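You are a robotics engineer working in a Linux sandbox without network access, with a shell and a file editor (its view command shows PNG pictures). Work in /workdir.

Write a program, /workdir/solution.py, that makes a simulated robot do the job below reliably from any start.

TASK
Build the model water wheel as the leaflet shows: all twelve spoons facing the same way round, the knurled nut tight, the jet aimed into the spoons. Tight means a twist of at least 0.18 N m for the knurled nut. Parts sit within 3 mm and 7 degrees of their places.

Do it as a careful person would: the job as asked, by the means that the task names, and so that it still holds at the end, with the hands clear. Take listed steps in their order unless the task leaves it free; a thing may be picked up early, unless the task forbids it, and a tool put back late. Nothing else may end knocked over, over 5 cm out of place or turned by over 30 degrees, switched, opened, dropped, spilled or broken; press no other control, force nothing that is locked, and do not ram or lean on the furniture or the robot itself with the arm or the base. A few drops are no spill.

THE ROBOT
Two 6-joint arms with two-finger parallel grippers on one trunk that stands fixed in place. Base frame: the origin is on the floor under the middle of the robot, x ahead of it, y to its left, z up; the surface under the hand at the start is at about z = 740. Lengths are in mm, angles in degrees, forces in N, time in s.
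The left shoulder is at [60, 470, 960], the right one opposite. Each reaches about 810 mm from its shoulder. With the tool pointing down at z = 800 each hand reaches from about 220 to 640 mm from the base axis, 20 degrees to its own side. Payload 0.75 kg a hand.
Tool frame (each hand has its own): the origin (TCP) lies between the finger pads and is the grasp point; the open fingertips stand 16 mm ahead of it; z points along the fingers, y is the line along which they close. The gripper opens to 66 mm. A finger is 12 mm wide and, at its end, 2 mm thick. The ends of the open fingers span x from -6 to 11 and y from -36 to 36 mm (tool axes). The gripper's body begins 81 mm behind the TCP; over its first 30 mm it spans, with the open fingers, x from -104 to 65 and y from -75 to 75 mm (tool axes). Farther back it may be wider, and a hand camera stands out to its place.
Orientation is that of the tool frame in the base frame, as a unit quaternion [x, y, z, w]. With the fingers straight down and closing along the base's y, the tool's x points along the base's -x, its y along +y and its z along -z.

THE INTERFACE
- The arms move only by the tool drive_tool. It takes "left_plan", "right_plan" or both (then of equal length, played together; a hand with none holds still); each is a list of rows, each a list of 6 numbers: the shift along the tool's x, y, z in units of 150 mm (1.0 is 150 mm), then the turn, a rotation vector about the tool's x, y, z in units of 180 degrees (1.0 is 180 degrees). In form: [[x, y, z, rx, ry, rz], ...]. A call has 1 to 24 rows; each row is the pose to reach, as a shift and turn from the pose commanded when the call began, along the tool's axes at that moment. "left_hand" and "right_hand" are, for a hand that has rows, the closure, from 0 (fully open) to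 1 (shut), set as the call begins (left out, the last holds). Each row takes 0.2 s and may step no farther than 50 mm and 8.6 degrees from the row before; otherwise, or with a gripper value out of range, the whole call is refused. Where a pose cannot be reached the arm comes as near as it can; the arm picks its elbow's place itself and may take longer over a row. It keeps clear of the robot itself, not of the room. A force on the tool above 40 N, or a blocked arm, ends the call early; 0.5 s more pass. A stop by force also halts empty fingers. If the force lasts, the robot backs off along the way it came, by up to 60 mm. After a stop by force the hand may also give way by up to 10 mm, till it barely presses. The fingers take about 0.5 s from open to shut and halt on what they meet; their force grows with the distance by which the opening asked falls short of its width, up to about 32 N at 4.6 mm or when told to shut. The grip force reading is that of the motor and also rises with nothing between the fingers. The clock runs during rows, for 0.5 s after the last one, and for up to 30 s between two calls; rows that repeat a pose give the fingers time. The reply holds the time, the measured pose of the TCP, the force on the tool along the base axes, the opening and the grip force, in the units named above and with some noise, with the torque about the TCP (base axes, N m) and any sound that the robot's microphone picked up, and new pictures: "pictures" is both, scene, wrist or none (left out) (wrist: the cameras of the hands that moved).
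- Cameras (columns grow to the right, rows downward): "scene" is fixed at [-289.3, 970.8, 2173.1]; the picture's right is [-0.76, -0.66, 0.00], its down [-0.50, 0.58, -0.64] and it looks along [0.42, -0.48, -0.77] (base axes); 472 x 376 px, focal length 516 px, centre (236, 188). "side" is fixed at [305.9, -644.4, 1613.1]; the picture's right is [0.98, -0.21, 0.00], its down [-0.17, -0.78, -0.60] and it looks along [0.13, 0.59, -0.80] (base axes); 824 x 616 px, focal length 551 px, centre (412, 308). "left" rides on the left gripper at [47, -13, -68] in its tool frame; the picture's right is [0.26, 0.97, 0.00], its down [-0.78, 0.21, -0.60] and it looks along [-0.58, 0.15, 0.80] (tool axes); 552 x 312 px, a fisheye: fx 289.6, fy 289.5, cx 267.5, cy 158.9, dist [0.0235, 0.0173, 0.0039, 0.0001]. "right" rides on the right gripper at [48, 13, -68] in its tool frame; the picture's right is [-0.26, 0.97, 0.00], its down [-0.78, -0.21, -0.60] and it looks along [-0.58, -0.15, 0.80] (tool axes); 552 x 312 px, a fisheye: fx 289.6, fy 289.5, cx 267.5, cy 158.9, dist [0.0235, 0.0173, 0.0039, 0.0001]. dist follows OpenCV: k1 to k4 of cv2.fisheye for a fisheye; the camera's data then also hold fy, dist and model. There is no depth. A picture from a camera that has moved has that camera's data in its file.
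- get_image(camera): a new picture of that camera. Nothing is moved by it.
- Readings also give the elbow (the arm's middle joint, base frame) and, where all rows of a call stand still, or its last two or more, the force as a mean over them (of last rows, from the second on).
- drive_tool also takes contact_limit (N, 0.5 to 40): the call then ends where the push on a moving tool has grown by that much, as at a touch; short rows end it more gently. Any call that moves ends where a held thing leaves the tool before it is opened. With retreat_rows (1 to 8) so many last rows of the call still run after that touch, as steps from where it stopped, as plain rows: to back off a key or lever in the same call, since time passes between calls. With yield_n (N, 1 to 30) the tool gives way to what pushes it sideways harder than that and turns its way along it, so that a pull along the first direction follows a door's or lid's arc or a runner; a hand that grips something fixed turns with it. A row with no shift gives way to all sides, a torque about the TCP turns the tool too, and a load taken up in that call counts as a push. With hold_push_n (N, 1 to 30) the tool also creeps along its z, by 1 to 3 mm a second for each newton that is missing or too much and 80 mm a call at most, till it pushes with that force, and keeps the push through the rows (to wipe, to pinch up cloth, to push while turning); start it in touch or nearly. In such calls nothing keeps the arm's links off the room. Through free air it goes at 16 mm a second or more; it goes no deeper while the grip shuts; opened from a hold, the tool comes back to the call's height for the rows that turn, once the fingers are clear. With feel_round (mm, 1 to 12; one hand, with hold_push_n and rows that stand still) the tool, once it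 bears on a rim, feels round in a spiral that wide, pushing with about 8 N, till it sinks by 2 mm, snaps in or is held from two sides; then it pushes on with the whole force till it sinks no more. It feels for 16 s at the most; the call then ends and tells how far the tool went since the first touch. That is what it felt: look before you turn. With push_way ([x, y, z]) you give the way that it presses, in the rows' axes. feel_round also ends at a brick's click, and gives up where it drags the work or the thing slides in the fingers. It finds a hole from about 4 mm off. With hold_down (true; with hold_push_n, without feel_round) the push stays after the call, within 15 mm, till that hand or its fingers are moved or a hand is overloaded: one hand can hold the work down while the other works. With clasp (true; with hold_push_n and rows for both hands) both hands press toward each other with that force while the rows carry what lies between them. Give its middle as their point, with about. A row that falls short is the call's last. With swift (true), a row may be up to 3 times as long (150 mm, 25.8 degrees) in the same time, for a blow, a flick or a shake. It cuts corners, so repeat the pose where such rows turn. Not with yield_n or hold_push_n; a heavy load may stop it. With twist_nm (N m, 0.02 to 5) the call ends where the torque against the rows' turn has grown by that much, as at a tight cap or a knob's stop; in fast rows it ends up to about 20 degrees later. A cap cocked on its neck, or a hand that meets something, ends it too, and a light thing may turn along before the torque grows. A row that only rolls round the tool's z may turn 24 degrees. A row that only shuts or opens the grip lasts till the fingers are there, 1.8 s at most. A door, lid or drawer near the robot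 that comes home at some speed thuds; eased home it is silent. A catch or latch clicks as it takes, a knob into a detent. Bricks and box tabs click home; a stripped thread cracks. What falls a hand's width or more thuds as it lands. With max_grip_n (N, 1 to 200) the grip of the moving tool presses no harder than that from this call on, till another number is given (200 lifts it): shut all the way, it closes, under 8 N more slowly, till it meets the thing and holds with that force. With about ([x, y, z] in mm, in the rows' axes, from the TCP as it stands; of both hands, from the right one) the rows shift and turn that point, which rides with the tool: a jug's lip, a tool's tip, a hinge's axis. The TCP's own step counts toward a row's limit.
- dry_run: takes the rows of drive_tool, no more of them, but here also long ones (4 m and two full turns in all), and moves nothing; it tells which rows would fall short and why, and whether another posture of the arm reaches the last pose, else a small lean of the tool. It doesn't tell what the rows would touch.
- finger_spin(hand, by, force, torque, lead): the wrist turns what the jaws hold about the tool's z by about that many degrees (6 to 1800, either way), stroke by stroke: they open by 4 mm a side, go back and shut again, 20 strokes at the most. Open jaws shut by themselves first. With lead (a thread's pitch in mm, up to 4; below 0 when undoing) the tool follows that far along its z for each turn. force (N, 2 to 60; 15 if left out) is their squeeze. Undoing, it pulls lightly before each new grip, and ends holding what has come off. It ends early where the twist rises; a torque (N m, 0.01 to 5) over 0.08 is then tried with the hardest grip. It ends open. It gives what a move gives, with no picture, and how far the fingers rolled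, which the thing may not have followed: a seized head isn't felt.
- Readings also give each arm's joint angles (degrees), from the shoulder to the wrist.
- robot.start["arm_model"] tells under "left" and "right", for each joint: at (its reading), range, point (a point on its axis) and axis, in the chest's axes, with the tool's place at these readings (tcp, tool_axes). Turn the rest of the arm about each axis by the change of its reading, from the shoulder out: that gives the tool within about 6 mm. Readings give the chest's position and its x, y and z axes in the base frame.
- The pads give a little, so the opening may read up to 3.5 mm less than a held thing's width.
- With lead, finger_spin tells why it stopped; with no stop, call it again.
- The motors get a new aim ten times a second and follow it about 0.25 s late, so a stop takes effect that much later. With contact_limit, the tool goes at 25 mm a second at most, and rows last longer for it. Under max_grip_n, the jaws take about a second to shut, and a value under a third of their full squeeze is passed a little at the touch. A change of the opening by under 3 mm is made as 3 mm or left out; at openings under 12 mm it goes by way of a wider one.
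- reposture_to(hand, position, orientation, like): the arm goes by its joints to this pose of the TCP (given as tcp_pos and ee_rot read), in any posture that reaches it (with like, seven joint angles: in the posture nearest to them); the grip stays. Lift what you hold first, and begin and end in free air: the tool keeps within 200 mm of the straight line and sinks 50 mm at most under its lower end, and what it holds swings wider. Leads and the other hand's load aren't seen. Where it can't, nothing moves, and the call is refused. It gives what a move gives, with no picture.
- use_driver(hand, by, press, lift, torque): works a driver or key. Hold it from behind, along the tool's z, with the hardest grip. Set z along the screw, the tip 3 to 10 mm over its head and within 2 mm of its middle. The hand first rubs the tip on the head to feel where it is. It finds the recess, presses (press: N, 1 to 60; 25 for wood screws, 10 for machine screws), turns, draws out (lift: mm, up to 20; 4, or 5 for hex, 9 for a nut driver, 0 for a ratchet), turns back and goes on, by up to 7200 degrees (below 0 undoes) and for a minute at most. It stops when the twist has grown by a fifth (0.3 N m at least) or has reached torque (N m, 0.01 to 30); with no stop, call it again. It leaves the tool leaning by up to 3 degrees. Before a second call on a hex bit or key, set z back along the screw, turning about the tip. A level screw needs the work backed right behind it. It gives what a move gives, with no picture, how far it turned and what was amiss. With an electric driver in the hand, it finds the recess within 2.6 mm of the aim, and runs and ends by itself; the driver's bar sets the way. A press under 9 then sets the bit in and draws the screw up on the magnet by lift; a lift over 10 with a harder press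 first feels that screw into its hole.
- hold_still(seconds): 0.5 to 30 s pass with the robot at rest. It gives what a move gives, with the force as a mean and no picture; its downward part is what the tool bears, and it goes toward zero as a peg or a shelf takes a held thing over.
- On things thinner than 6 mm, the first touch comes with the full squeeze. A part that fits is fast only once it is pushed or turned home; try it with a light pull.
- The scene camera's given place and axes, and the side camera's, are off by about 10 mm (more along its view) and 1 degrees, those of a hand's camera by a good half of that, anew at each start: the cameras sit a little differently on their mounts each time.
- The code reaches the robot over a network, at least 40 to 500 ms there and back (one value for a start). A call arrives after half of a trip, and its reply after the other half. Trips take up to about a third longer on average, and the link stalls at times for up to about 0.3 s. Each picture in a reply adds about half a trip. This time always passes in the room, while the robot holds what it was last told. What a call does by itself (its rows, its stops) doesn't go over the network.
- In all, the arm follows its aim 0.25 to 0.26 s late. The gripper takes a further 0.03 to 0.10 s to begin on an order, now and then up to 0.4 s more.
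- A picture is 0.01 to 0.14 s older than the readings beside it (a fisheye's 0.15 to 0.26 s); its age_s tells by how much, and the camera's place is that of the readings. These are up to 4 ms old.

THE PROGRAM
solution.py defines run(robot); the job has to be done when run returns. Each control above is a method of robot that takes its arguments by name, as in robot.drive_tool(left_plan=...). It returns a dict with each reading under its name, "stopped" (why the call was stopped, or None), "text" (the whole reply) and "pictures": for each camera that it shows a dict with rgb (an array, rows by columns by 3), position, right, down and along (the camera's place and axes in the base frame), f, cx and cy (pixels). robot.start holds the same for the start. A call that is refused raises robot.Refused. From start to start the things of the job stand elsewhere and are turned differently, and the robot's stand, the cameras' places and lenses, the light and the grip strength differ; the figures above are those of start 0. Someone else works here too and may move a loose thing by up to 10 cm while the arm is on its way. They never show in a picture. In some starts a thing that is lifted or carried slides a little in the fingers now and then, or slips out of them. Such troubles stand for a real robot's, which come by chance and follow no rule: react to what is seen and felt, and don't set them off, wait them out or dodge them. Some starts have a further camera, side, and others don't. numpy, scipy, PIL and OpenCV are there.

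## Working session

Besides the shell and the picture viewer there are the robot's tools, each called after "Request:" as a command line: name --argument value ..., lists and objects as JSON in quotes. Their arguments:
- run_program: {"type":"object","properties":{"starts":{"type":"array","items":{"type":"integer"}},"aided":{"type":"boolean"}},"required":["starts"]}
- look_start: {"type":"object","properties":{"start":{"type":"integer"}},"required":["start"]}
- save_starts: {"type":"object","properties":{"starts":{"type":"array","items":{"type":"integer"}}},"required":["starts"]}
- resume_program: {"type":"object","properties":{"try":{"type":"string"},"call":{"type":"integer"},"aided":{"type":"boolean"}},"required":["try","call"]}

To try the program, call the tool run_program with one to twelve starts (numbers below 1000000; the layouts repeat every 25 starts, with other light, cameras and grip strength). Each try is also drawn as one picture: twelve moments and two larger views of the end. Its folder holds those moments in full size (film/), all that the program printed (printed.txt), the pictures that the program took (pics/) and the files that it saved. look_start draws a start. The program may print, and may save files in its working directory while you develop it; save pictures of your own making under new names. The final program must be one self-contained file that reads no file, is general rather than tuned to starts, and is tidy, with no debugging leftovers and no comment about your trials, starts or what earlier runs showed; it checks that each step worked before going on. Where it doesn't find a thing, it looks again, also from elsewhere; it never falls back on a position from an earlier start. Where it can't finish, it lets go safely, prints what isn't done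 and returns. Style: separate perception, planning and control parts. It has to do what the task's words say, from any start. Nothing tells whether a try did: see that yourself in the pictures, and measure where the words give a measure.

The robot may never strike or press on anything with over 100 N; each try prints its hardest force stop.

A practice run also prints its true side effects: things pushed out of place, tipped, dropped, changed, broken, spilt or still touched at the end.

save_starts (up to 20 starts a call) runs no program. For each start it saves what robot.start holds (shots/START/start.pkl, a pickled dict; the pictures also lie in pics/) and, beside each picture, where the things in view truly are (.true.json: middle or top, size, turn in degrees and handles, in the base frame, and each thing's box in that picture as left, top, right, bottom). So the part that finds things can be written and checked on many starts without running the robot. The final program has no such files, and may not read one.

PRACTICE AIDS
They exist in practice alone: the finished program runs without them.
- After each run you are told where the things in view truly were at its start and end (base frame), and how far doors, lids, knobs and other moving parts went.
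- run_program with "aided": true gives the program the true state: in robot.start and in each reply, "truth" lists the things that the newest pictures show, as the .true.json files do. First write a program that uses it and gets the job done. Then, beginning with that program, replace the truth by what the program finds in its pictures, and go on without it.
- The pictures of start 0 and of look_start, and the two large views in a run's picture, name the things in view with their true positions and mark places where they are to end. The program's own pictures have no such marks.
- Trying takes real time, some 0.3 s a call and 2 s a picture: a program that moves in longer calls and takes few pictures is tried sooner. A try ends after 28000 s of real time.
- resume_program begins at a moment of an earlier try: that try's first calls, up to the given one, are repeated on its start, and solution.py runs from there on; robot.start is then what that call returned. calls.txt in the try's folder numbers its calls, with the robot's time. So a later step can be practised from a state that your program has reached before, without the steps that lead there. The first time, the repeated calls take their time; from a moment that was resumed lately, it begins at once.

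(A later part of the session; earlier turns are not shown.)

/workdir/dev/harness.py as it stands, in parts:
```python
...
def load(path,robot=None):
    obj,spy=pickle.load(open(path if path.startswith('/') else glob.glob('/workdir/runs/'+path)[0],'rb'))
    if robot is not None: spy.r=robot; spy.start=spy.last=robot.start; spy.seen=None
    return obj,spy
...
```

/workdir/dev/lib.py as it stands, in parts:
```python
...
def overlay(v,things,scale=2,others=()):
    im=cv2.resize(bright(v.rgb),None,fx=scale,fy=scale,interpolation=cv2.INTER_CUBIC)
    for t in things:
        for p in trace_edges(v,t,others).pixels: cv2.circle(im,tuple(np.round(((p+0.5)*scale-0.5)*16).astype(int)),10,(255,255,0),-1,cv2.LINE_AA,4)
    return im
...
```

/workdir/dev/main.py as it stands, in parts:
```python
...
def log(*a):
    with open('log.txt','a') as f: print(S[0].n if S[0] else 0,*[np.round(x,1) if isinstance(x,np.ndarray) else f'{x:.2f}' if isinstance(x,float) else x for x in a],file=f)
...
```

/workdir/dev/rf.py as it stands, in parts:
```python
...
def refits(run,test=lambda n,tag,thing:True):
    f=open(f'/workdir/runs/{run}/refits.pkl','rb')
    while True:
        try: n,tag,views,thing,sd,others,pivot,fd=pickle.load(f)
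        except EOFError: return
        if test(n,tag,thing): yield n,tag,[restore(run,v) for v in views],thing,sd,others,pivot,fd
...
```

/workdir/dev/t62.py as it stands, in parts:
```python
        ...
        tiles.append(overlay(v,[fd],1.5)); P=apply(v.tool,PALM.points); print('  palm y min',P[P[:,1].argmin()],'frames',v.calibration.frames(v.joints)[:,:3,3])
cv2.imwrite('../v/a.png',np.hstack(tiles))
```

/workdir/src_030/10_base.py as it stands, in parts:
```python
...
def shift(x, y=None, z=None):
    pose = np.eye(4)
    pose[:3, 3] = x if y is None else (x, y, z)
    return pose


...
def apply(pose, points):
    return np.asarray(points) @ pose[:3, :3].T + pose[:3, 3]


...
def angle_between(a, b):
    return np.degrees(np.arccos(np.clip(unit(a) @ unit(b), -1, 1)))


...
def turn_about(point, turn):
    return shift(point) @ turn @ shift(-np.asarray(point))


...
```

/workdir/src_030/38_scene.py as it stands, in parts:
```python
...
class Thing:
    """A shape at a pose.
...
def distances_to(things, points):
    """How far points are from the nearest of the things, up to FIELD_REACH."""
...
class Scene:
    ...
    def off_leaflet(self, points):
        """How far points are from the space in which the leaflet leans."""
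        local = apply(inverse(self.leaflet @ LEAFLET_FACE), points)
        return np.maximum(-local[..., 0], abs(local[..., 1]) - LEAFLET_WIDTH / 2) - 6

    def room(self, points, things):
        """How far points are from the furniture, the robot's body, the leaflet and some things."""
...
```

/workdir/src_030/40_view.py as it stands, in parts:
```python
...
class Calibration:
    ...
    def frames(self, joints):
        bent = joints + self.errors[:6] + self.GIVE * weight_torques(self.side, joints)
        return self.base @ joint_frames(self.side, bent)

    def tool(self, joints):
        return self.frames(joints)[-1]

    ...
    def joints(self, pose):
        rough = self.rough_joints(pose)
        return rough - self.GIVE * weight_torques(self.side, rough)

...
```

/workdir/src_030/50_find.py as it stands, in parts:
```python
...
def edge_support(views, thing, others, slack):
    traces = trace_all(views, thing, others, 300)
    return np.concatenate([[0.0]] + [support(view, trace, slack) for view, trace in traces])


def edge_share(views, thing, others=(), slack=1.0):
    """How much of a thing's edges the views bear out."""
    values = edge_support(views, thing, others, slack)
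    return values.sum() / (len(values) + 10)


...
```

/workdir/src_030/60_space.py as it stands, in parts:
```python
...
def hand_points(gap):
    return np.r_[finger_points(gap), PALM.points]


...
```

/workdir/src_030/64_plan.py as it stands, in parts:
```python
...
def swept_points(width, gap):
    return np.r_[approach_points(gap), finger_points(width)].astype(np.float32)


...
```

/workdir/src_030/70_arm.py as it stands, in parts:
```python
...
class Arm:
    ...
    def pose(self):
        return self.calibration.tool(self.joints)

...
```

View /workdir/runs/032_start926/film.png

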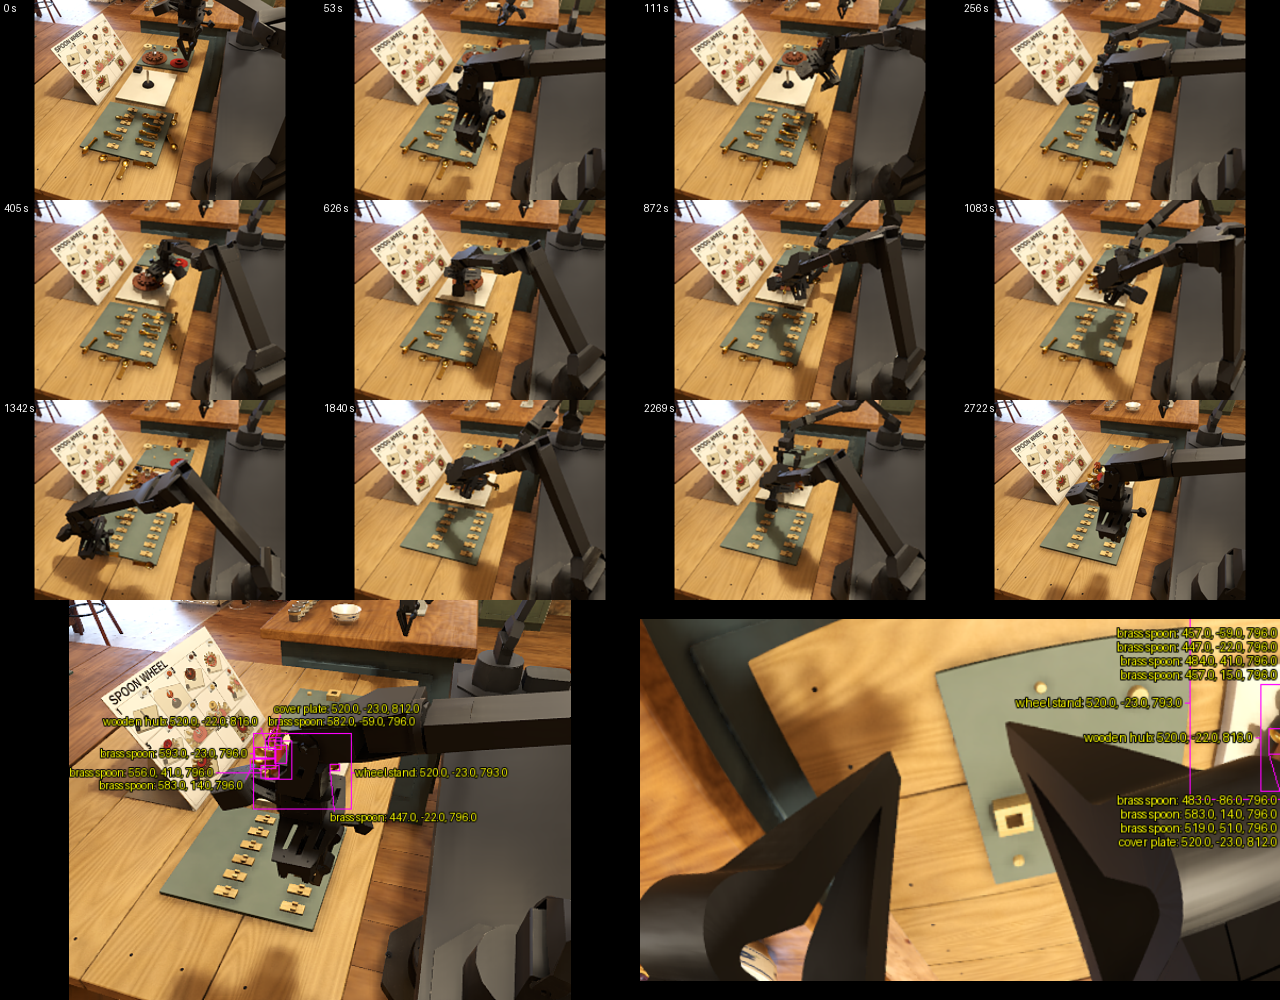

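```bash
cd /workdir/dev; export OMP_NUM_THREADS=1 OPENBLAS_NUM_THREADS=1; cat > t63.py <<'E'
from rf import *
job,spy,k=pickle.load(open('/workdir/runs/032_start97/ck_19.pkl','rb'))
sc=job.scene
print(len(PALM.points),len(PALM.corners),len(swept_points(0,0)))
for n,tag,V,thing,sd,others,pivot,fd in refits('032_start97',lambda n,tag,t:855<=n<=1000):
    v=V[-1]; P=apply(v.tool,hand_points(v.gap))
    print(n,tag,v.calibration.side,'joints',v.joints,'tcp',v.tool[:3,3],'z',v.tool[:3,2],'fix',sc.room(P,[]).min().round(1),'leaf',sc.off_leaflet(P).min().round(1),'mate',[distances_to([b],P).min().round(1) for b in v.blinds],'mate tcp',v.blinds[0].place,v.blinds[0].pose[:3,2])
    if tag=='check_nut':
        c=fd.place
        for a in range(0,121,20):
            T=turn_about(c,rz(-a))@v.tool; P=apply(T,hand_points(v.gap)); j=v.calibration.joints(T); F=v.calibration.frames(j); link=Thing(ARM_LINK,F[3]@shift(0,0,-FOREARM))
            print('     ',a,j,'fix',sc.room(P,[]).min().round(1),[distances_to([b],P).min().round(1) for b in v.blinds],'link',distances_to(v.blinds,apply(link.pose,ARM_LINK.points)).min().round(1))
E
python3 t63.py; ls ../runs/032_start97/film
```

```text
232 19 928
856 check_nut right joints [  35.01   50.72   51.6     9.13   83.93 -124.92] tcp [ 486.07 -130.06  841.65] z [-0.17  0.06 -0.98] fix 15.0 leaf 175.2 mate [np.float64(15.0), np.float64(15.0), np.float64(15.0), np.float64(15.0)] mate tcp [422.21 -86.43 803.91] [ 0.6  -0.39 -0.7 ]
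      0 [  35.01   50.72   51.6     9.13   83.93 -124.92] fix 15.0 [np.float64(15.0), np.float64(15.0), np.float64(15.0), np.float64(15.0)] link 15.0
      20 [  34.48   47.85   57.1    10.77   78.3  -106.43] fix 15.0 [np.float64(15.0), np.float64(15.0), np.float64(15.0), np.float64(15.0)] link 15.0
      40 [ 34.34  45.01  62.51  11.42  72.33 -87.49] fix 15.0 [np.float64(15.0), np.float64(15.0), np.float64(15.0), np.float64(15.0)] link 15.0
      60 [ 34.65  42.45  67.32  10.84  66.62 -67.67] fix 15.0 [np.float64(15.0), np.float64(15.0), np.float64(15.0), np.float64(15.0)] link 15.0
      80 [ 35.39  40.42  71.13   8.85  61.77 -46.61] fix 15.0 [np.float64(15.0), np.float64(15.0), np.float64(15.0), np.float64(15.0)] link 15.0
      100 [ 36.48  39.08  73.63   5.47  58.41 -24.25] fix 15.0 [np.float64(15.0), np.float64(15.0), np.float64(15.0), np.float64(15.0)] link 15.0
      120 [37.78 38.54 74.62  1.16 57.06 -0.95] fix 15.0 [np.float64(9.3), np.float64(15.0), np.float64(15.0), np.float64(15.0)] link 15.0
866 check_nut right joints [  34.98   50.54   52.11    9.13   83.44 -124.9 ] tcp [ 486.07 -130.46  840.76] z [-0.16  0.06 -0.98] fix 15.0 leaf 174.9 mate [np.float64(15.0), np.float64(15.0), np.float64(15.0), np.float64(15.0)] mate tcp [421.91 -86.53 803.82] [ 0.6  -0.39 -0.7 ]
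      0 [  34.98   50.54   52.11    9.13   83.44 -124.9 ] fix 15.0 [np.float64(15.0), np.float64(15.0), np.float64(15.0), np.float64(15.0)] link 15.0
      20 [  34.49   47.68   57.59   10.73   77.82 -106.37] fix 15.0 [np.float64(15.0), np.float64(15.0), np.float64(15.0), np.float64(15.0)] link 15.0
      40 [ 34.4   44.87  62.93  11.33  71.9  -87.36] fix 15.0 [np.float64(15.0), np.float64(15.0), np.float64(15.0), np.float64(15.0)] link 15.0
      60 [ 34.75  42.39  67.62  10.69  66.28 -67.45] fix 15.0 [np.float64(15.0), np.float64(15.0), np.float64(15.0), np.float64(15.0)] link 15.0
      80 [ 35.53  40.43  71.27   8.65  61.55 -46.31] fix 15.0 [np.float64(14.6), np.float64(15.0), np.float64(15.0), np.float64(15.0)] link 15.0
      100 [ 36.63  39.18  73.6    5.25  58.34 -23.88] fix 15.0 [np.float64(15.0), np.float64(15.0), np.float64(15.0), np.float64(15.0)] link 15.0
      120 [37.93 38.74 74.43  0.95 57.14 -0.59] fix 15.0 [np.float64(8.5), np.float64(15.0), np.float64(15.0), np.float64(15.0)] link 15.0
882 base left joints [-56.19  42.89  49.76  -0.55  56.88 -41.72] tcp [420.26 -69.94 950.88] z [ 0.3  -0.4  -0.87] fix 15.0 leaf 307.3 mate [np.float64(15.0), np.float64(15.0), np.float64(15.0), np.float64(15.0)] mate tcp [ 329.67 -450.25  979.06] [ 0.01 -0.01 -1.  ]
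912 base left joints [-55.76  41.79  51.19  -0.68  56.42 -41.61] tcp [422.15 -64.84 954.15] z [ 0.3  -0.41 -0.86] fix 15.0 leaf 307.4 mate [np.float64(15.0), np.float64(15.0), np.float64(15.0), np.float64(15.0)] mate tcp [ 329.38 -450.25  979.57] [ 0.01 -0.01 -1.  ]
923 base right joints [37.78 31.82 79.07  0.8  54.26 80.49] tcp [ 486.4  -133.1   882.69] z [ 0.21  0.16 -0.96] fix 15.0 leaf 215.6 mate [np.float64(15.0), np.float64(15.0), np.float64(15.0), np.float64(15.0)] mate tcp [421.51 -97.03 803.04] [ 0.67 -0.23 -0.71]
940 check_nut right joints [  35.26   53.44   46.7     8.88   85.81 -124.32] tcp [ 492.92 -123.19  839.65] z [-0.16  0.06 -0.99] fix 15.0 leaf 168.8 mate [np.float64(15.0), np.float64(15.0), np.float64(15.0), np.float64(15.0)] mate tcp [420.89 -98.33 803.26] [ 0.67 -0.23 -0.7 ]
      0 [  35.26   53.44   46.7     8.88   85.81 -124.32] fix 15.0 [np.float64(15.0), np.float64(15.0), np.float64(15.0), np.float64(15.0)] link 15.0
      20 [  34.67   50.42   52.54   10.4    80.07 -105.82] fix 15.0 [np.float64(15.0), np.float64(15.0), np.float64(15.0), np.float64(15.0)] link 15.0
      40 [ 34.45  47.4   58.32  10.96  74.02 -86.91] fix 15.0 [np.float64(15.0), np.float64(15.0), np.float64(15.0), np.float64(15.0)] link 15.0
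      60 [ 34.67  44.67  63.5   10.35  68.25 -67.19] fix 15.0 [np.float64(15.0), np.float64(15.0), np.float64(15.0), np.float64(15.0)] link 15.0
      80 [ 35.3   42.46  67.67   8.42  63.36 -46.31] fix 15.0 [np.float64(15.0), np.float64(15.0), np.float64(15.0), np.float64(15.0)] link 15.0
      100 [ 36.3   40.94  70.54   5.21  59.93 -24.18] fix 15.0 [np.float64(12.6), np.float64(15.0), np.float64(15.0), np.float64(15.0)] link 15.0
      120 [37.53 40.22 71.88  1.11 58.46 -1.14] fix 15.0 [np.float64(6.4), np.float64(15.0), np.float64(15.0), np.float64(15.0)] link 15.0
961 base left joints [-56.24  42.34  50.28  -0.43  56.76 -42.04] tcp [419.37 -69.04 953.79] z [ 0.3  -0.41 -0.86] fix 15.0 leaf 309.6 mate [np.float64(15.0), np.float64(15.0), np.float64(15.0), np.float64(15.0)] mate tcp [ 330.05 -450.77  979.44] [ 0. -0. -1.]
975 base right joints [38.06 32.39 77.73  0.98 55.16 80.43] tcp [ 486.99 -128.6   884.28] z [ 0.2   0.17 -0.97] fix 15.0 leaf 216.0 mate [np.float64(15.0), np.float64(15.0), np.float64(15.0), np.float64(15.0)] mate tcp [472.6  -41.02 804.18] [ 0.21 -0.68 -0.71]
990 check_nut right joints [ 31.28  48.31  58.56  21.63  74.2  -93.34] tcp [ 494.17 -120.09  838.87] z [-0.18  0.29 -0.94] fix 15.0 leaf 167.2 mate [np.float64(15.0), np.float64(15.0), np.float64(15.0), np.float64(15.0)] mate tcp [471.25 -42.79 804.8 ] [ 0.21 -0.67 -0.71]
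      0 [ 31.28  48.31  58.56  21.63  74.2  -93.34] fix 15.0 [np.float64(15.0), np.float64(15.0), np.float64(15.0), np.float64(15.0)] link 15.0
      20 [ 31.8   43.11  68.48  21.82  62.83 -75.68] fix 15.0 [np.float64(15.0), np.float64(15.0), np.float64(15.0), np.float64(15.0)] link 15.0
      40 [ 33.23  39.19  75.87  19.2   52.86 -55.09] fix 15.0 [np.float64(15.0), np.float64(15.0), np.float64(15.0), np.float64(15.0)] link 15.0
      60 [ 35.44  36.69  80.54  12.48  45.49 -30.16] fix 15.0 [np.float64(15.0), np.float64(15.0), np.float64(15.0), np.float64(15.0)] link 15.0
      80 [38.14 35.76 82.26  1.81 42.4  -1.1 ] fix 15.0 [np.float64(15.0), np.float64(15.0), np.float64(15.0), np.float64(15.0)] link 15.0
      100 [40.86 36.48 80.93 -9.27 44.61 28.38] fix 15.0 [np.float64(15.0), np.float64(15.0), np.float64(15.0), np.float64(15.0)] link 15.0
      120 [ 43.16  38.79  76.64 -16.8   51.36  54.11] fix 15.0 [np.float64(2.3), np.float64(15.0), np.float64(15.0), np.float64(15.0)] link 15.0
998 check_nut right joints [ 41.27  32.23  83.16 -10.19  45.55  28.12] tcp [ 488.69 -122.82  866.27] z [ 0.34  0.13 -0.93] fix 15.0 leaf 209.4 mate [np.float64(15.0), np.float64(15.0), np.float64(15.0), np.float64(15.0)] mate tcp [470.97 -43.17 804.9 ] [ 0.21 -0.67 -0.71]
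      0 [ 41.27  32.23  83.16 -10.19  45.55  28.12] fix 15.0 [np.float64(15.0), np.float64(15.0), np.float64(15.0), np.float64(15.0)] link 15.0
      20 [ 43.94  34.92  78.35 -17.99  52.97  54.01] fix 15.0 [np.float64(11.6), np.float64(15.0), np.float64(15.0), np.float64(15.0)] link 15.0
      40 [ 45.69  39.28  70.42 -21.25  63.41  74.98] fix 15.0 [np.float64(5.3), np.float64(15.0), np.float64(15.0), np.float64(15.0)] link 15.0
      60 [ 46.39  45.14  59.51 -21.42  75.52  92.56] fix 15.0 [np.float64(-3.0), np.float64(15.0), np.float64(15.0), np.float64(15.0)] link 15.0
      80 [ 46.07  52.71  45.1  -19.78  88.9  108.19] fix 15.0 [np.float64(-9.4), np.float64(15.0), np.float64(15.0), np.float64(15.0)] link 15.0
      100 [ 44.91  65.32  20.35 -17.38 106.54 122.06] fix 15.0 [np.float64(-8.6), np.float64(15.0), np.float64(15.0), np.float64(15.0)] link 15.0
      120 [nan nan nan nan nan nan] fix 15.0 [np.float64(-7.2), np.float64(15.0), np.float64(15.0), np.float64(15.0)] link 15.0
00_0s.png
01_49s.png
02_132s.png
03_248s.png
04_478s.png
05_737s.png
06_1016s.png
07_1255s.png
08_1723s.png
09_2128s.png
10_2754s.png
11_2983s.png
```

```bash
cd /workdir/dev; export OMP_NUM_THREADS=1 OPENBLAS_NUM_THREADS=1; cat > t64.py <<'E'
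from rf import *
from scipy.spatial import cKDTree
def loadall(run):
    f=open(f'/workdir/runs/{run}/refits.pkl','rb')
    while True:
        try: yield pickle.load(f)
        except EOFError: return
for d in sorted(glob.glob('/workdir/runs/029*')+glob.glob('/workdir/runs/032*')):
    run=d.split('/')[-1]
    L=[l.split() for l in open(d+'/log.txt') if 'nut gap' in l]
    if len(L)<8: continue
    T=[np.array(l[5:],float).reshape(-1,2)*[1,-1] for l in L[1:10] if float(l[3])>1.9]; m=len(T[0]); T=np.array([t for t in T if len(t)==m])
    R=[r for r in loadall(run) if r[1]=='check_nut'][4]; v=R[2][-1]; c=R[7].place
    mate=cKDTree(apply(v.blinds[0].pose,PALM.skin)); out=[]
    for a in range(0,20*m+1,20):
        P=apply(turn_about(c,rz(-a))@v.tool,PALM.skin); dd=mate.query(P)[0]; out.append(dd.min())
    print(run,len(L),v.calibration.side[0],'lean',int(angle_between(v.tool[:3,2],-UP)),'clear',np.round(out).astype(int),'arm',np.round(T[...,0].mean(0)).astype(int),'mate',np.round(T[...,1].mean(0)).astype(int))
E
python3 t64.py
```

```text
029_start51 21 r lean 29 clear [73 71 63 42 25  6] arm [ 4  2  2  3 -1] mate [2 2 2 3 2]
029_start54 13 r lean 0 clear [21 21 22 23 15 13 14] arm [1 1 4 2 2 3] mate [1 0 2 3 1 2]
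029_start58 15 r lean 10 clear [24 25 26 37 29 24 17] arm [2 1 0 1 2 2] mate [ 1  1  3  3  2 -2]
029_start59 14 r lean 20 clear [49 48 49 49 50 34 23] arm [2 1 1 2 2 6] mate [ 3 -1  0  1  0 -1]
029_start61 26 l lean 40 clear [12 35 59 82 90 95] arm [4 2 0 1 2] mate [ 1 -1  2  0 -2]
029_start63 14 l lean 39 clear [ 22  46  68  92 106 111 107] arm [ 7  9  3 -2  1 12] mate [5 2 1 2 4 2]
029_start66 15 r lean 20 clear [47 48 47 49 43 29 17] arm [-1  0  1  3  3  1] mate [2 0 4 0 1 1]
029_start69 13 r lean 30 clear [67 70 67 66 49 28 12] arm [7 1 1 2 0 4] mate [ 1  2  0 -1  2 -2]
029_start71 14 r lean 20 clear [49 50 49 53 37 26 10] arm [ 0  1 -1 -1  0  1] mate [ 2 -1 -5 -1  2  0]
029_start73 15 r lean 20 clear [50 51 50 52 45 31 19] arm [0 0 2 2 2 2] mate [0 2 2 1 3 3]
029_start74 14 l lean 19 clear [17 28 44 45 45 46 46] arm [1 2 1 2 0 4] mate [ 0  4  2  2 -1  1]
032_start57 14 r lean 20 clear [46 47 46 50 36 24 10] arm [ 0  0 -1  1  0  0] mate [-2  0  0  2  3  3]
032_start66 15 r lean 19 clear [45 47 45 49 33 22  7] arm [-1  1  0  1  1 -2] mate [ 1  2  0 -1  4  0]
032_start75 15 l lean 19 clear [22 33 48 48 48 47 48] arm [0 1 3 0 2 0] mate [ 2  0  1 -1  3  2]
032_start77 13 r lean 20 clear [46 49 47 50 37 25 12] arm [ 0  1 -1  0  3  0] mate [1 2 0 1 3 2]
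032_start78 14 r lean 29 clear [71 73 72 70 57 36 17] arm [-2  1 -1  1  6  2] mate [ 0 -1  0  0 -1  1]
032_start80 13 r lean 20 clear [48 50 48 51 37 26 12] arm [3 3 3 2 1 4] mate [ 0  3 -2  1  5 -2]
032_start85 13 r lean 19 clear [47 48 47 51 35 24  9] arm [2 2 1 1 4 5] mate [ 0  1  1  2  4 -1]
032_start87 13 l lean 19 clear [10 24 36 50 46 48 46] arm [4 2 2 2 2 2] mate [ 0  2  2 -1 -2  3]
032_start89 13 r lean 19 clear [48 47 48 47 51 33 22] arm [ 0 -1  0  1  1 -1] mate [-1 -2  2 -1  2  2]
032_start926 16 r lean 30 clear [76 73 71 50 31 13] arm [1 0 1 3 7] mate [ 2  1 -1  0  0]
032_start95 13 r lean 30 clear [69 71 71 69 63 41 23] arm [-1  3  0  1  3  1] mate [-2  0  1  4  2  5]
032_start97 15 r lean 10 clear [25 26 26 37 28 24 16] arm [2 2 4 2 3 3] mate [1 1 2 2 5 4]
```

```bash
cd /workdir/dev; export OMP_NUM_THREADS=1 OPENBLAS_NUM_THREADS=1; cat > t65.py <<'E'
from rf import *
tiles=[]
for run,N in (('032_start85',(117,134)),('032_start87',(217,218))):
  for n,tag,V,thing,sd,others,pivot,fd in refits(run,lambda n,tag,t:n in N and tag=='base'):
    last=edge_support(V[-1:],fd,others,1.5); print(run,n,len(V),len(last),last.mean().round(2),round(edge_share(V,fd,others,1.5),2),V[-1].rgb.mean())
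    tiles.append(overlay(V[-1],[fd],1.5,others))
cv2.imwrite('../v/a.png',np.vstack([np.hstack(tiles[:2]),np.hstack(tiles[2:])]))
E
python3 t65.py; cat ../src/50_find.py | sed -n 1,140p
```

```text
032_start85 117 3 73 0.31 0.67 67.25341609376936
032_start85 134 3 62 0.77 0.7 67.3518654000991
032_start87 217 1 65 0.81 0.7 88.07337924253684
032_start87 218 2 69 0.29 0.51 94.65427776229407
# ----------------------------------------------------------------------------------------------------------------
# Perception: finding things
# ----------------------------------------------------------------------------------------------------------------

GOOD_MERIT, FAIR_MERIT = 0.8, 0.66
HOME_SD = np.array([1.5, 1, 1, 1.5, 1.5, 1.5])


def glare(colour):
    return 0.6 * ramp(colour.light, 0.35, 0.55)


def brass(colour):
    return np.maximum(ramp(colour.yellow, 0.02, 0.16) * ramp(colour.red, 0.55, 0.35), glare(colour))


def copper(colour):
    return np.maximum(ramp(colour.red, 0.15, 0.4) * ramp(colour.yellow, -0.3, -0.15), 0.7 * glare(colour))


def red_paint(colour):
    return ramp(colour.red, 0.35, 0.7) * ramp(colour.yellow, 0.0, -0.15)


def dark_wood(colour):
    return ramp(colour.red, 0.0, 0.15) * ramp(colour.red, 0.7, 0.5) * ramp(colour.yellow, 0.05, -0.05)


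def pale_wood(colour):
    light, red, yellow, burnt = colour
    hue = ramp(red, -0.02, -0.12) * ramp(red, -0.45, -0.35) * ramp(yellow, -0.3, -0.22) * ramp(yellow, 0.08, 0.0)
    return np.maximum(hue * ramp(light, -0.45, -0.15), 0.8 * burnt * ramp(yellow, -0.05, -0.15))


def turned(poses, step, span=360):
    return [rz(yaw) @ pose for pose in poses for yaw in range(0, span, step)]


def leaning(angle):
    return [rz(yaw) @ rx(angle) @ rz(-yaw) for yaw in range(0, 360, 45)]


# How a shape is told: its colour, the heights of its middle, the ways it may lie, and the turns that look alike.
Looks = namedtuple('Looks', 'tint heights rests twins')
RING_RESTS = [rx(0), *leaning(25), *turned([rx(90)], 20, 180)]
LOOKS = {
    HUB: Looks(dark_wood, (19, 31), turned([rx(0)], 5, 30), turned([rx(0)], 30, 90)),
    COVER: Looks(red_paint, (6, 16), [rx(0), *leaning(15)], [rx(0), turn_about(8 * UP, rx(180))]),
    WASHER: Looks(copper, (8, 13, 18, 25), RING_RESTS, [rx(0)]),
    NOZZLE: Looks(copper, (18, 29, 40, 51), turned([rx(90), rx(-90), *[ry(a) for a in range(0, 360, 30)]], 20),
                  [turn_about(15 * UP, turn) for turn in (rx(90), rx(-90), *turned([rx(0), rx(180)], 90))]),
    PULLEY: Looks(pale_wood, (18, 23, 28, 35), RING_RESTS, turned([rx(0)], 22, 80)),
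    SPOON: Looks(brass, (7, 13, 19, 25, 31), turned([rx(-90), rx(0), rx(180)], 10), [rx(a) for a in (0, 90, 180, 270)]),
    NUT: Looks(brass, (12, 17, 22, 29), RING_RESTS, [rx(0)])}


class Chart:
    """Views laid on a level plane and averaged: their colours, a tint, and their edges as doubled angles."""

    def __init__(self, views, z, bounds, cell, tint=None):
        (x0, y0), (x1, y1) = bounds
        self.points = np.moveaxis(np.mgrid[x0:x1:cell, y0:y1:cell, z:z + 1][..., 0], 0, -1).astype(np.float32)
        self.cell = cell
        sums = np.zeros(self.points.shape[:2] + (7,), np.float32)
        for view in views:
            reach = 1.5 * (view.place[2] - z)
            first, last = (np.maximum((view.place[:2] + r - bounds[0]) / cell, 0).astype(int) for r in (-reach, reach))
            window = slice(first[0], last[0]), slice(first[1], last[1])
            points = self.points[window]
            if min(points.shape[:2]) < 5:
                continue
            pixels = view.pixels(points)
            weight = cv2.erode(sample(view.free, pixels, cv2.INTER_NEAREST), np.ones((5, 5)))
            if weight.any():
                weight = weight * np.square(np.square(unit(points - view.place)[..., 2]))
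                rgb = sample(cv2.GaussianBlur(view.rgb, (0, 0), 0.45 * cell), pixels)
                colours = view.colours(rgb)
                gx, gy = (cv2.Sobel(colours, -1, 1 - a, a, scale=1 / 8) for a in (1, 0))
                edges = np.dstack([dot(gx, gx) - dot(gy, gy), 2 * dot(gx, gy)])
                edges /= np.hypot(edges[..., :1], edges[..., 1:]) + 0.05 ** 2
                layers = [colours, edges, view.tinted(rgb, tint) if tint else 0 * weight, np.ones_like(weight)]
                sums[window] += np.dstack(layers) * weight[..., None]
        self.seen = sums[..., 6] > 0.1
        self.colours = sums[..., :3] / (sums[..., 6:] + 1e-6)
        self.layers = cv2.split(sums[..., 3:6] / (sums[..., 6:] + 0.1))


def stencil(shape, pose, cell, half):
    """What a shape looks like from above, to go with the layers of a chart."""
    ids, across = shape.edges(apply(inverse(pose), 2000 * UP))
    outline, (ax, ay, _) = apply(pose, shape.points[ids]), (across @ pose[:3, :3].T).T
    kernels = []
    for points, values in ((outline, ax * ax - ay * ay), (outline, 2 * ax * ay), (apply(pose, shape.skin), 0.6)):
        kernel = np.zeros((2 * half + 1,) * 2, np.float32)
        np.add.at(kernel, tuple(np.round(points[:, :2] / cell).astype(int).T + half), values)
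        kernels.append(cv2.GaussianBlur(kernel, (3, 3), 0.6) / len(points))
    return kernels


def proposals(charts, shape, rests, count, apart):
    """The best places for a shape in any of these orientations; no two are both near and turned alike."""
    found, cell, (rows, cols) = [], charts[0].cell, charts[0].seen.shape
    half = int(shape.radius / cell) + 2
    size = [fft.next_fast_len(max(length, half + 1) + half, True) for length in (rows, cols)]
    spectra = fft.rfft2([chart.layers for chart in charts], size)
    for rest in rests:
        centred = rest @ shift(-shape.centre)
        product = spectra * fft.rfft2(stencil(shape, centred, cell, half), size).conj()
        scores = np.roll(fft.irfft2(product.sum(1), size), half, (1, 2))[:, :rows, :cols]
        best = scores.max(0)
        peaks = np.argwhere(best == cv2.dilate(best, np.ones((int(2 * apart / cell) + 1,) * 2)))
        for x, y in peaks[np.argsort(-best[tuple(peaks.T)])[:count]]:
            found.append((best[x, y], Thing(shape, shift(charts[scores[:, x, y].argmax()].points[x, y]) @ centred)))
    kept = []
    for score, thing in sorted(found, key=lambda item: -item[0]):
        near = [other for _, other in kept if np.linalg.norm((thing.centre - other.centre)[:2]) < apart]
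        if not any(alike(thing, other) for other in near):
            kept.append((score, thing))
            if len(kept) == count:
                break
    return kept


def alike(a, b):
    """Whether two things of one shape are turned much the same way."""
    axes = (0, 2) if a.shape is NOZZLE else (0,)
    return all(angle_between(a.pose[:3, axis], b.pose[:3, axis]) < 35 for axis in axes)


def best_views(views, point, count):
    """Those views that show a point best."""
    around = point + 20 * np.array([[1, 0, 0], [-1, 0, 0], [0, 1, 0], [0, -1, 0], [0, 0, 0]])
    merits = [view.shows(view.pixels(around)).mean() ** 2 * (view.place - point)[2]
              / np.square(view.place - point).sum() for view in views]
    return [views[k] for k in np.argsort(merits)[::-1][:count] if merits[k] > 0]


def edge_support(views, thing, others, slack):
    traces = trace_all(views, thing, others, 300)
    return np.concatenate([[0.0]] + [support(view, trace, slack) for view, trace in traces])
```

View /workdir/v/a.png

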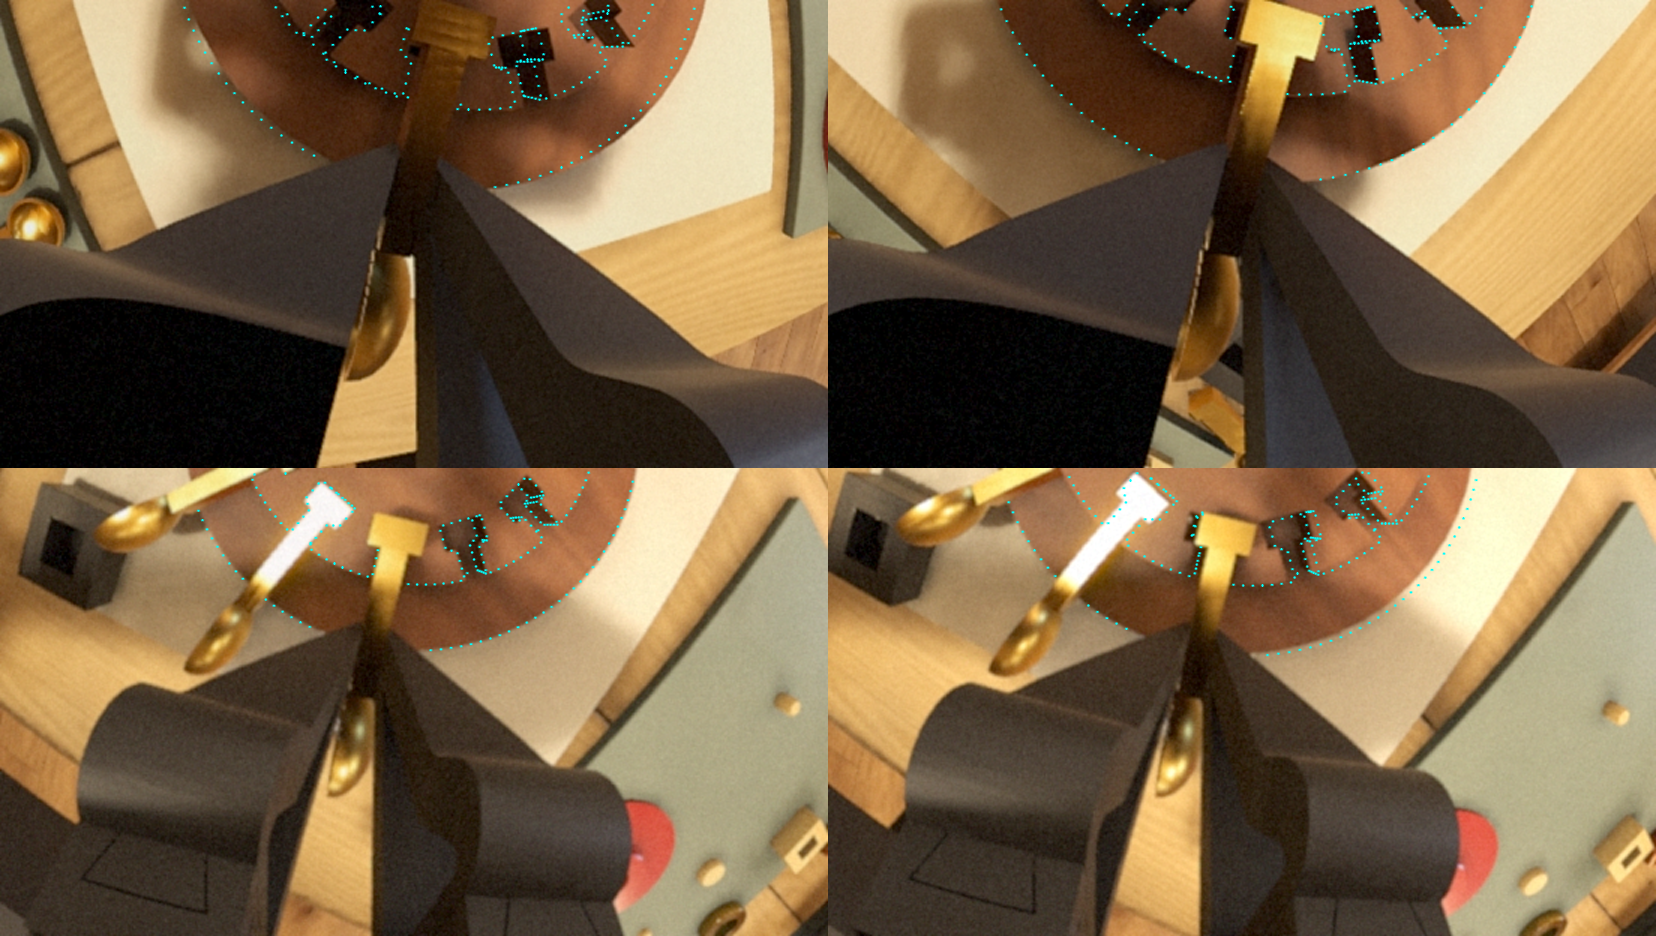

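```bash
cd /workdir; wc -l src/*.py; cat src/70_arm.py
```

```text
   141 src/10_base.py
   243 src/20_shapes.py
    92 src/30_kit.py
   108 src/35_robot.py
   148 src/38_scene.py
   238 src/40_view.py
   281 src/50_find.py
   151 src/55_calibrate.py
   162 src/58_check.py
    99 src/60_space.py
   104 src/62_grips.py
   353 src/64_plan.py
   157 src/70_arm.py
   287 src/75_crew.py
   337 src/80_job.py
  2901 total
# ----------------------------------------------------------------------------------------------------------------
# Control
# ----------------------------------------------------------------------------------------------------------------

ROW_UNITS = np.array([150.0, 150.0, 150.0, 180.0, 180.0, 180.0])
MOST_ROWS = 24


class Arm:
    """Leads one arm, with allowance for the sag and the friction of its joints.

    mate is the other arm. load is what the hand holds, in the tool's frame, and grip is the grip by which it does.
    """

    def __init__(self, robot, side):
        self.robot, self.side = robot, side
        self.read(robot.start)
        picture = robot.start['pictures'][side]
        camera = shift(picture['position'])
        camera[:3, :3] = Rotation.from_matrix(np.c_[picture['right'], picture['down'], picture['along']]).as_matrix()
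        self.calibration = Calibration(side, inverse(self.reading) @ camera)
        self.command, self.sure = self.reading, False
        self.trims = np.zeros((2, 6))
        self.closure = 0.0
        self.mate = self.load = self.grip = None

    def read(self, reply):
        self.reading = shift(reply[self.side + '_tcp_pos'])
        self.reading[:3, :3] = Rotation.from_quat(reply[self.side + '_ee_rot']).as_matrix()
        self.joints = solve_joints(self.side, self.reading)
        self.gap = reply[self.side + '_finger_gap']
        self.force = np.array(reply[self.side + '_contact_force'])
        self.torque = np.array(reply[self.side + '_ft_torque'])

    def ask(self, control, **arguments):
        try:
            reply = control(**arguments)
        except self.robot.Refused as refusal:
            raise Trouble(f'the robot refused a move of the {self.side} arm: {refusal}') from refusal
        self.read(reply)
        self.mate.read(reply)
        return reply

    @property
    def pose(self):
        return self.calibration.tool(self.joints)

    def twist_about(self, point):
        """The torque (N m) on the hand about the upright axis through a point."""
        return (self.torque + cross(self.pose[:3, 3] - point, self.force) / 1000)[2]

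    def points(self):
        """Points of the hand and of what it holds, in the tool's frame."""
        points = hand_points(self.gap)
        return points if self.load is None else np.r_[points, apply(self.load.pose, self.load.shape.outline)]

    def held(self):
        return [] if self.load is None else [Thing(self.load.shape, self.pose @ self.load.pose)]

    def things(self):
        """The arm and what it holds, as things to keep clear of."""
        frames = self.calibration.frames(self.joints)
        return hand_things(frames[-1], self.gap) + [Thing(ARM_LINK, frames[3] @ shift(0, 0, -FOREARM))] + self.held()

    def band(self, joints):
        mass = 0.0 if self.load is None else self.load.shape.mass
        return np.array(sag_and_friction(self.side, joints, mass)) + self.trims

    def rebase(self):
        """Commands the pose at which the arm stands, so that the command is known. Only in free air."""
        joints = self.joints - self.band(self.joints)[0]
        pose, sign = tool_pose(self.side, joints), INWARD[self.side]
        like = np.insert(joints * [sign, 1, 1, sign, 1, sign], 2, 0.0)
        self.ask(self.robot.reposture_to, hand=self.side, position=pose[:3, 3].tolist(), like=like.tolist(),
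                 orientation=Rotation.from_matrix(pose[:3, :3]).as_quat().tolist())
        self.command, self.sure = pose, True

    def play(self, poses, **options):
        """Commands poses, one to a row, with more rows between those that are too far apart."""
        rows, before = [], self.command
        for pose in poses:
            step = step_between(before, pose)
            count = int(max(np.linalg.norm(step[:3]) / 47, np.linalg.norm(step[3:]) / 8.3)) + 1
            rows += poses_between(before, pose, count)
            before = pose
        *firsts, last = np.array_split(rows, -(-len(rows) // MOST_ROWS))
        for part in firsts:
            self.call(part)
        return self.call(last, **options)

    def call(self, rows, **options):
        plan = [(step_between(self.command, row) / ROW_UNITS).tolist() for row in rows]
        orders = {self.side + '_plan': plan, self.side + '_hand': self.closure}
        reply = self.ask(self.robot.drive_tool, **orders, **options)
        self.command = rows[-1]
        if reply['stopped'] or 'out of reach' in reply['text']:
            self.command, self.sure = self.reading, False
            raise Trouble(f'the {self.side} arm was stopped: {reply["stopped"] or "out of reach"}')
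        return reply

    def follow(self, aims, free=True, picture=False):
        """Leads the joints through aims, one to a row, and lets them come to rest. It learns from free moves."""
        commands, before, push = [], self.joints, np.zeros(6)
        for aim in aims:
            push = np.clip(push + (aim - before) / 0.02, -1, 1)
            sag, friction = self.band(aim)
            commands.append(aim - sag + push * friction)
            before = aim
        commands += [commands[-1]] * 2 + [aims[-1] - sag]
        poses = [tool_pose(self.side, joints) for joints in commands]
        reply = self.play(poses, pictures='wrist' if picture else 'none')
        if free and np.linalg.norm((self.reading - tool_pose(self.side, aims[-1]))[:3, 3]) > 20:
            self.sure = False
            raise Trouble(f'the {self.side} arm did not get where it should')
        if free:
            miss = np.clip(self.joints - aims[-1], -0.3, 0.3) * (abs(push) == 1)
            self.trims += 0.12 * np.array([miss, -miss * push])
        return self.view_of(reply) if picture else None

    def go_by(self, route, picture=False):
        """Goes through free air, straight in the joints from one end of a leg to the next."""
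        aims, before = [], self.joints
        for joints in route:
            length = travel(before, joints)
            if length > 1 or joints is route[-1]:
                turn = np.linalg.norm(step_between(tool_pose(self.side, before), tool_pose(self.side, joints))[3:])
                count = int(max(length / 34, turn / 7, abs(joints - before).max() / 7.5)) + 2
                shares = np.minimum(np.arange(count) + 0.5, count - 1) / (count - 1)
                aims += list(before + np.outer(shares, joints - before))
                before = joints
        return self.follow(aims, picture=picture)

    def go_along(self, poses, free=True, picture=False):
        """Leads the tool through poses, one to a row."""
        aims = np.array([self.calibration.joints(pose) for pose in poses])
        if joint_room(aims, JOINT_SLACK).min() < 0:
            raise Trouble(f'the {self.side} arm cannot reach that')
        return self.follow([self.joints + 0.02 * np.clip((aims[0] - self.joints) / 0.02, -1, 1), *aims], free, picture)

    def go_straight(self, pose, pace=8.0, free=True, picture=False):
        """Goes to a pose in a straight line, by so many mm a row."""
        step = step_between(self.pose, pose)
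        count = int(max(np.linalg.norm(step[:3]), 3 * np.linalg.norm(step[3:])) / pace) + 1
        return self.go_along(poses_between(self.pose, pose, count), free, picture)

    def set_gap(self, gap, **options):
        self.closure = float(np.clip(1 - gap / FULL_GAP, 0, 1))
        self.call([self.command] * 2, **options)

    def view_of(self, reply):
        view = View(reply['pictures'][self.side], self.calibration, self.joints, self.gap)
        view.blinds = self.held() + self.mate.things()
        return view

    def look(self):
        self.ask(self.robot.hold_still, seconds=0.5)
        return self.view_of(self.robot.get_image(camera=self.side))
```

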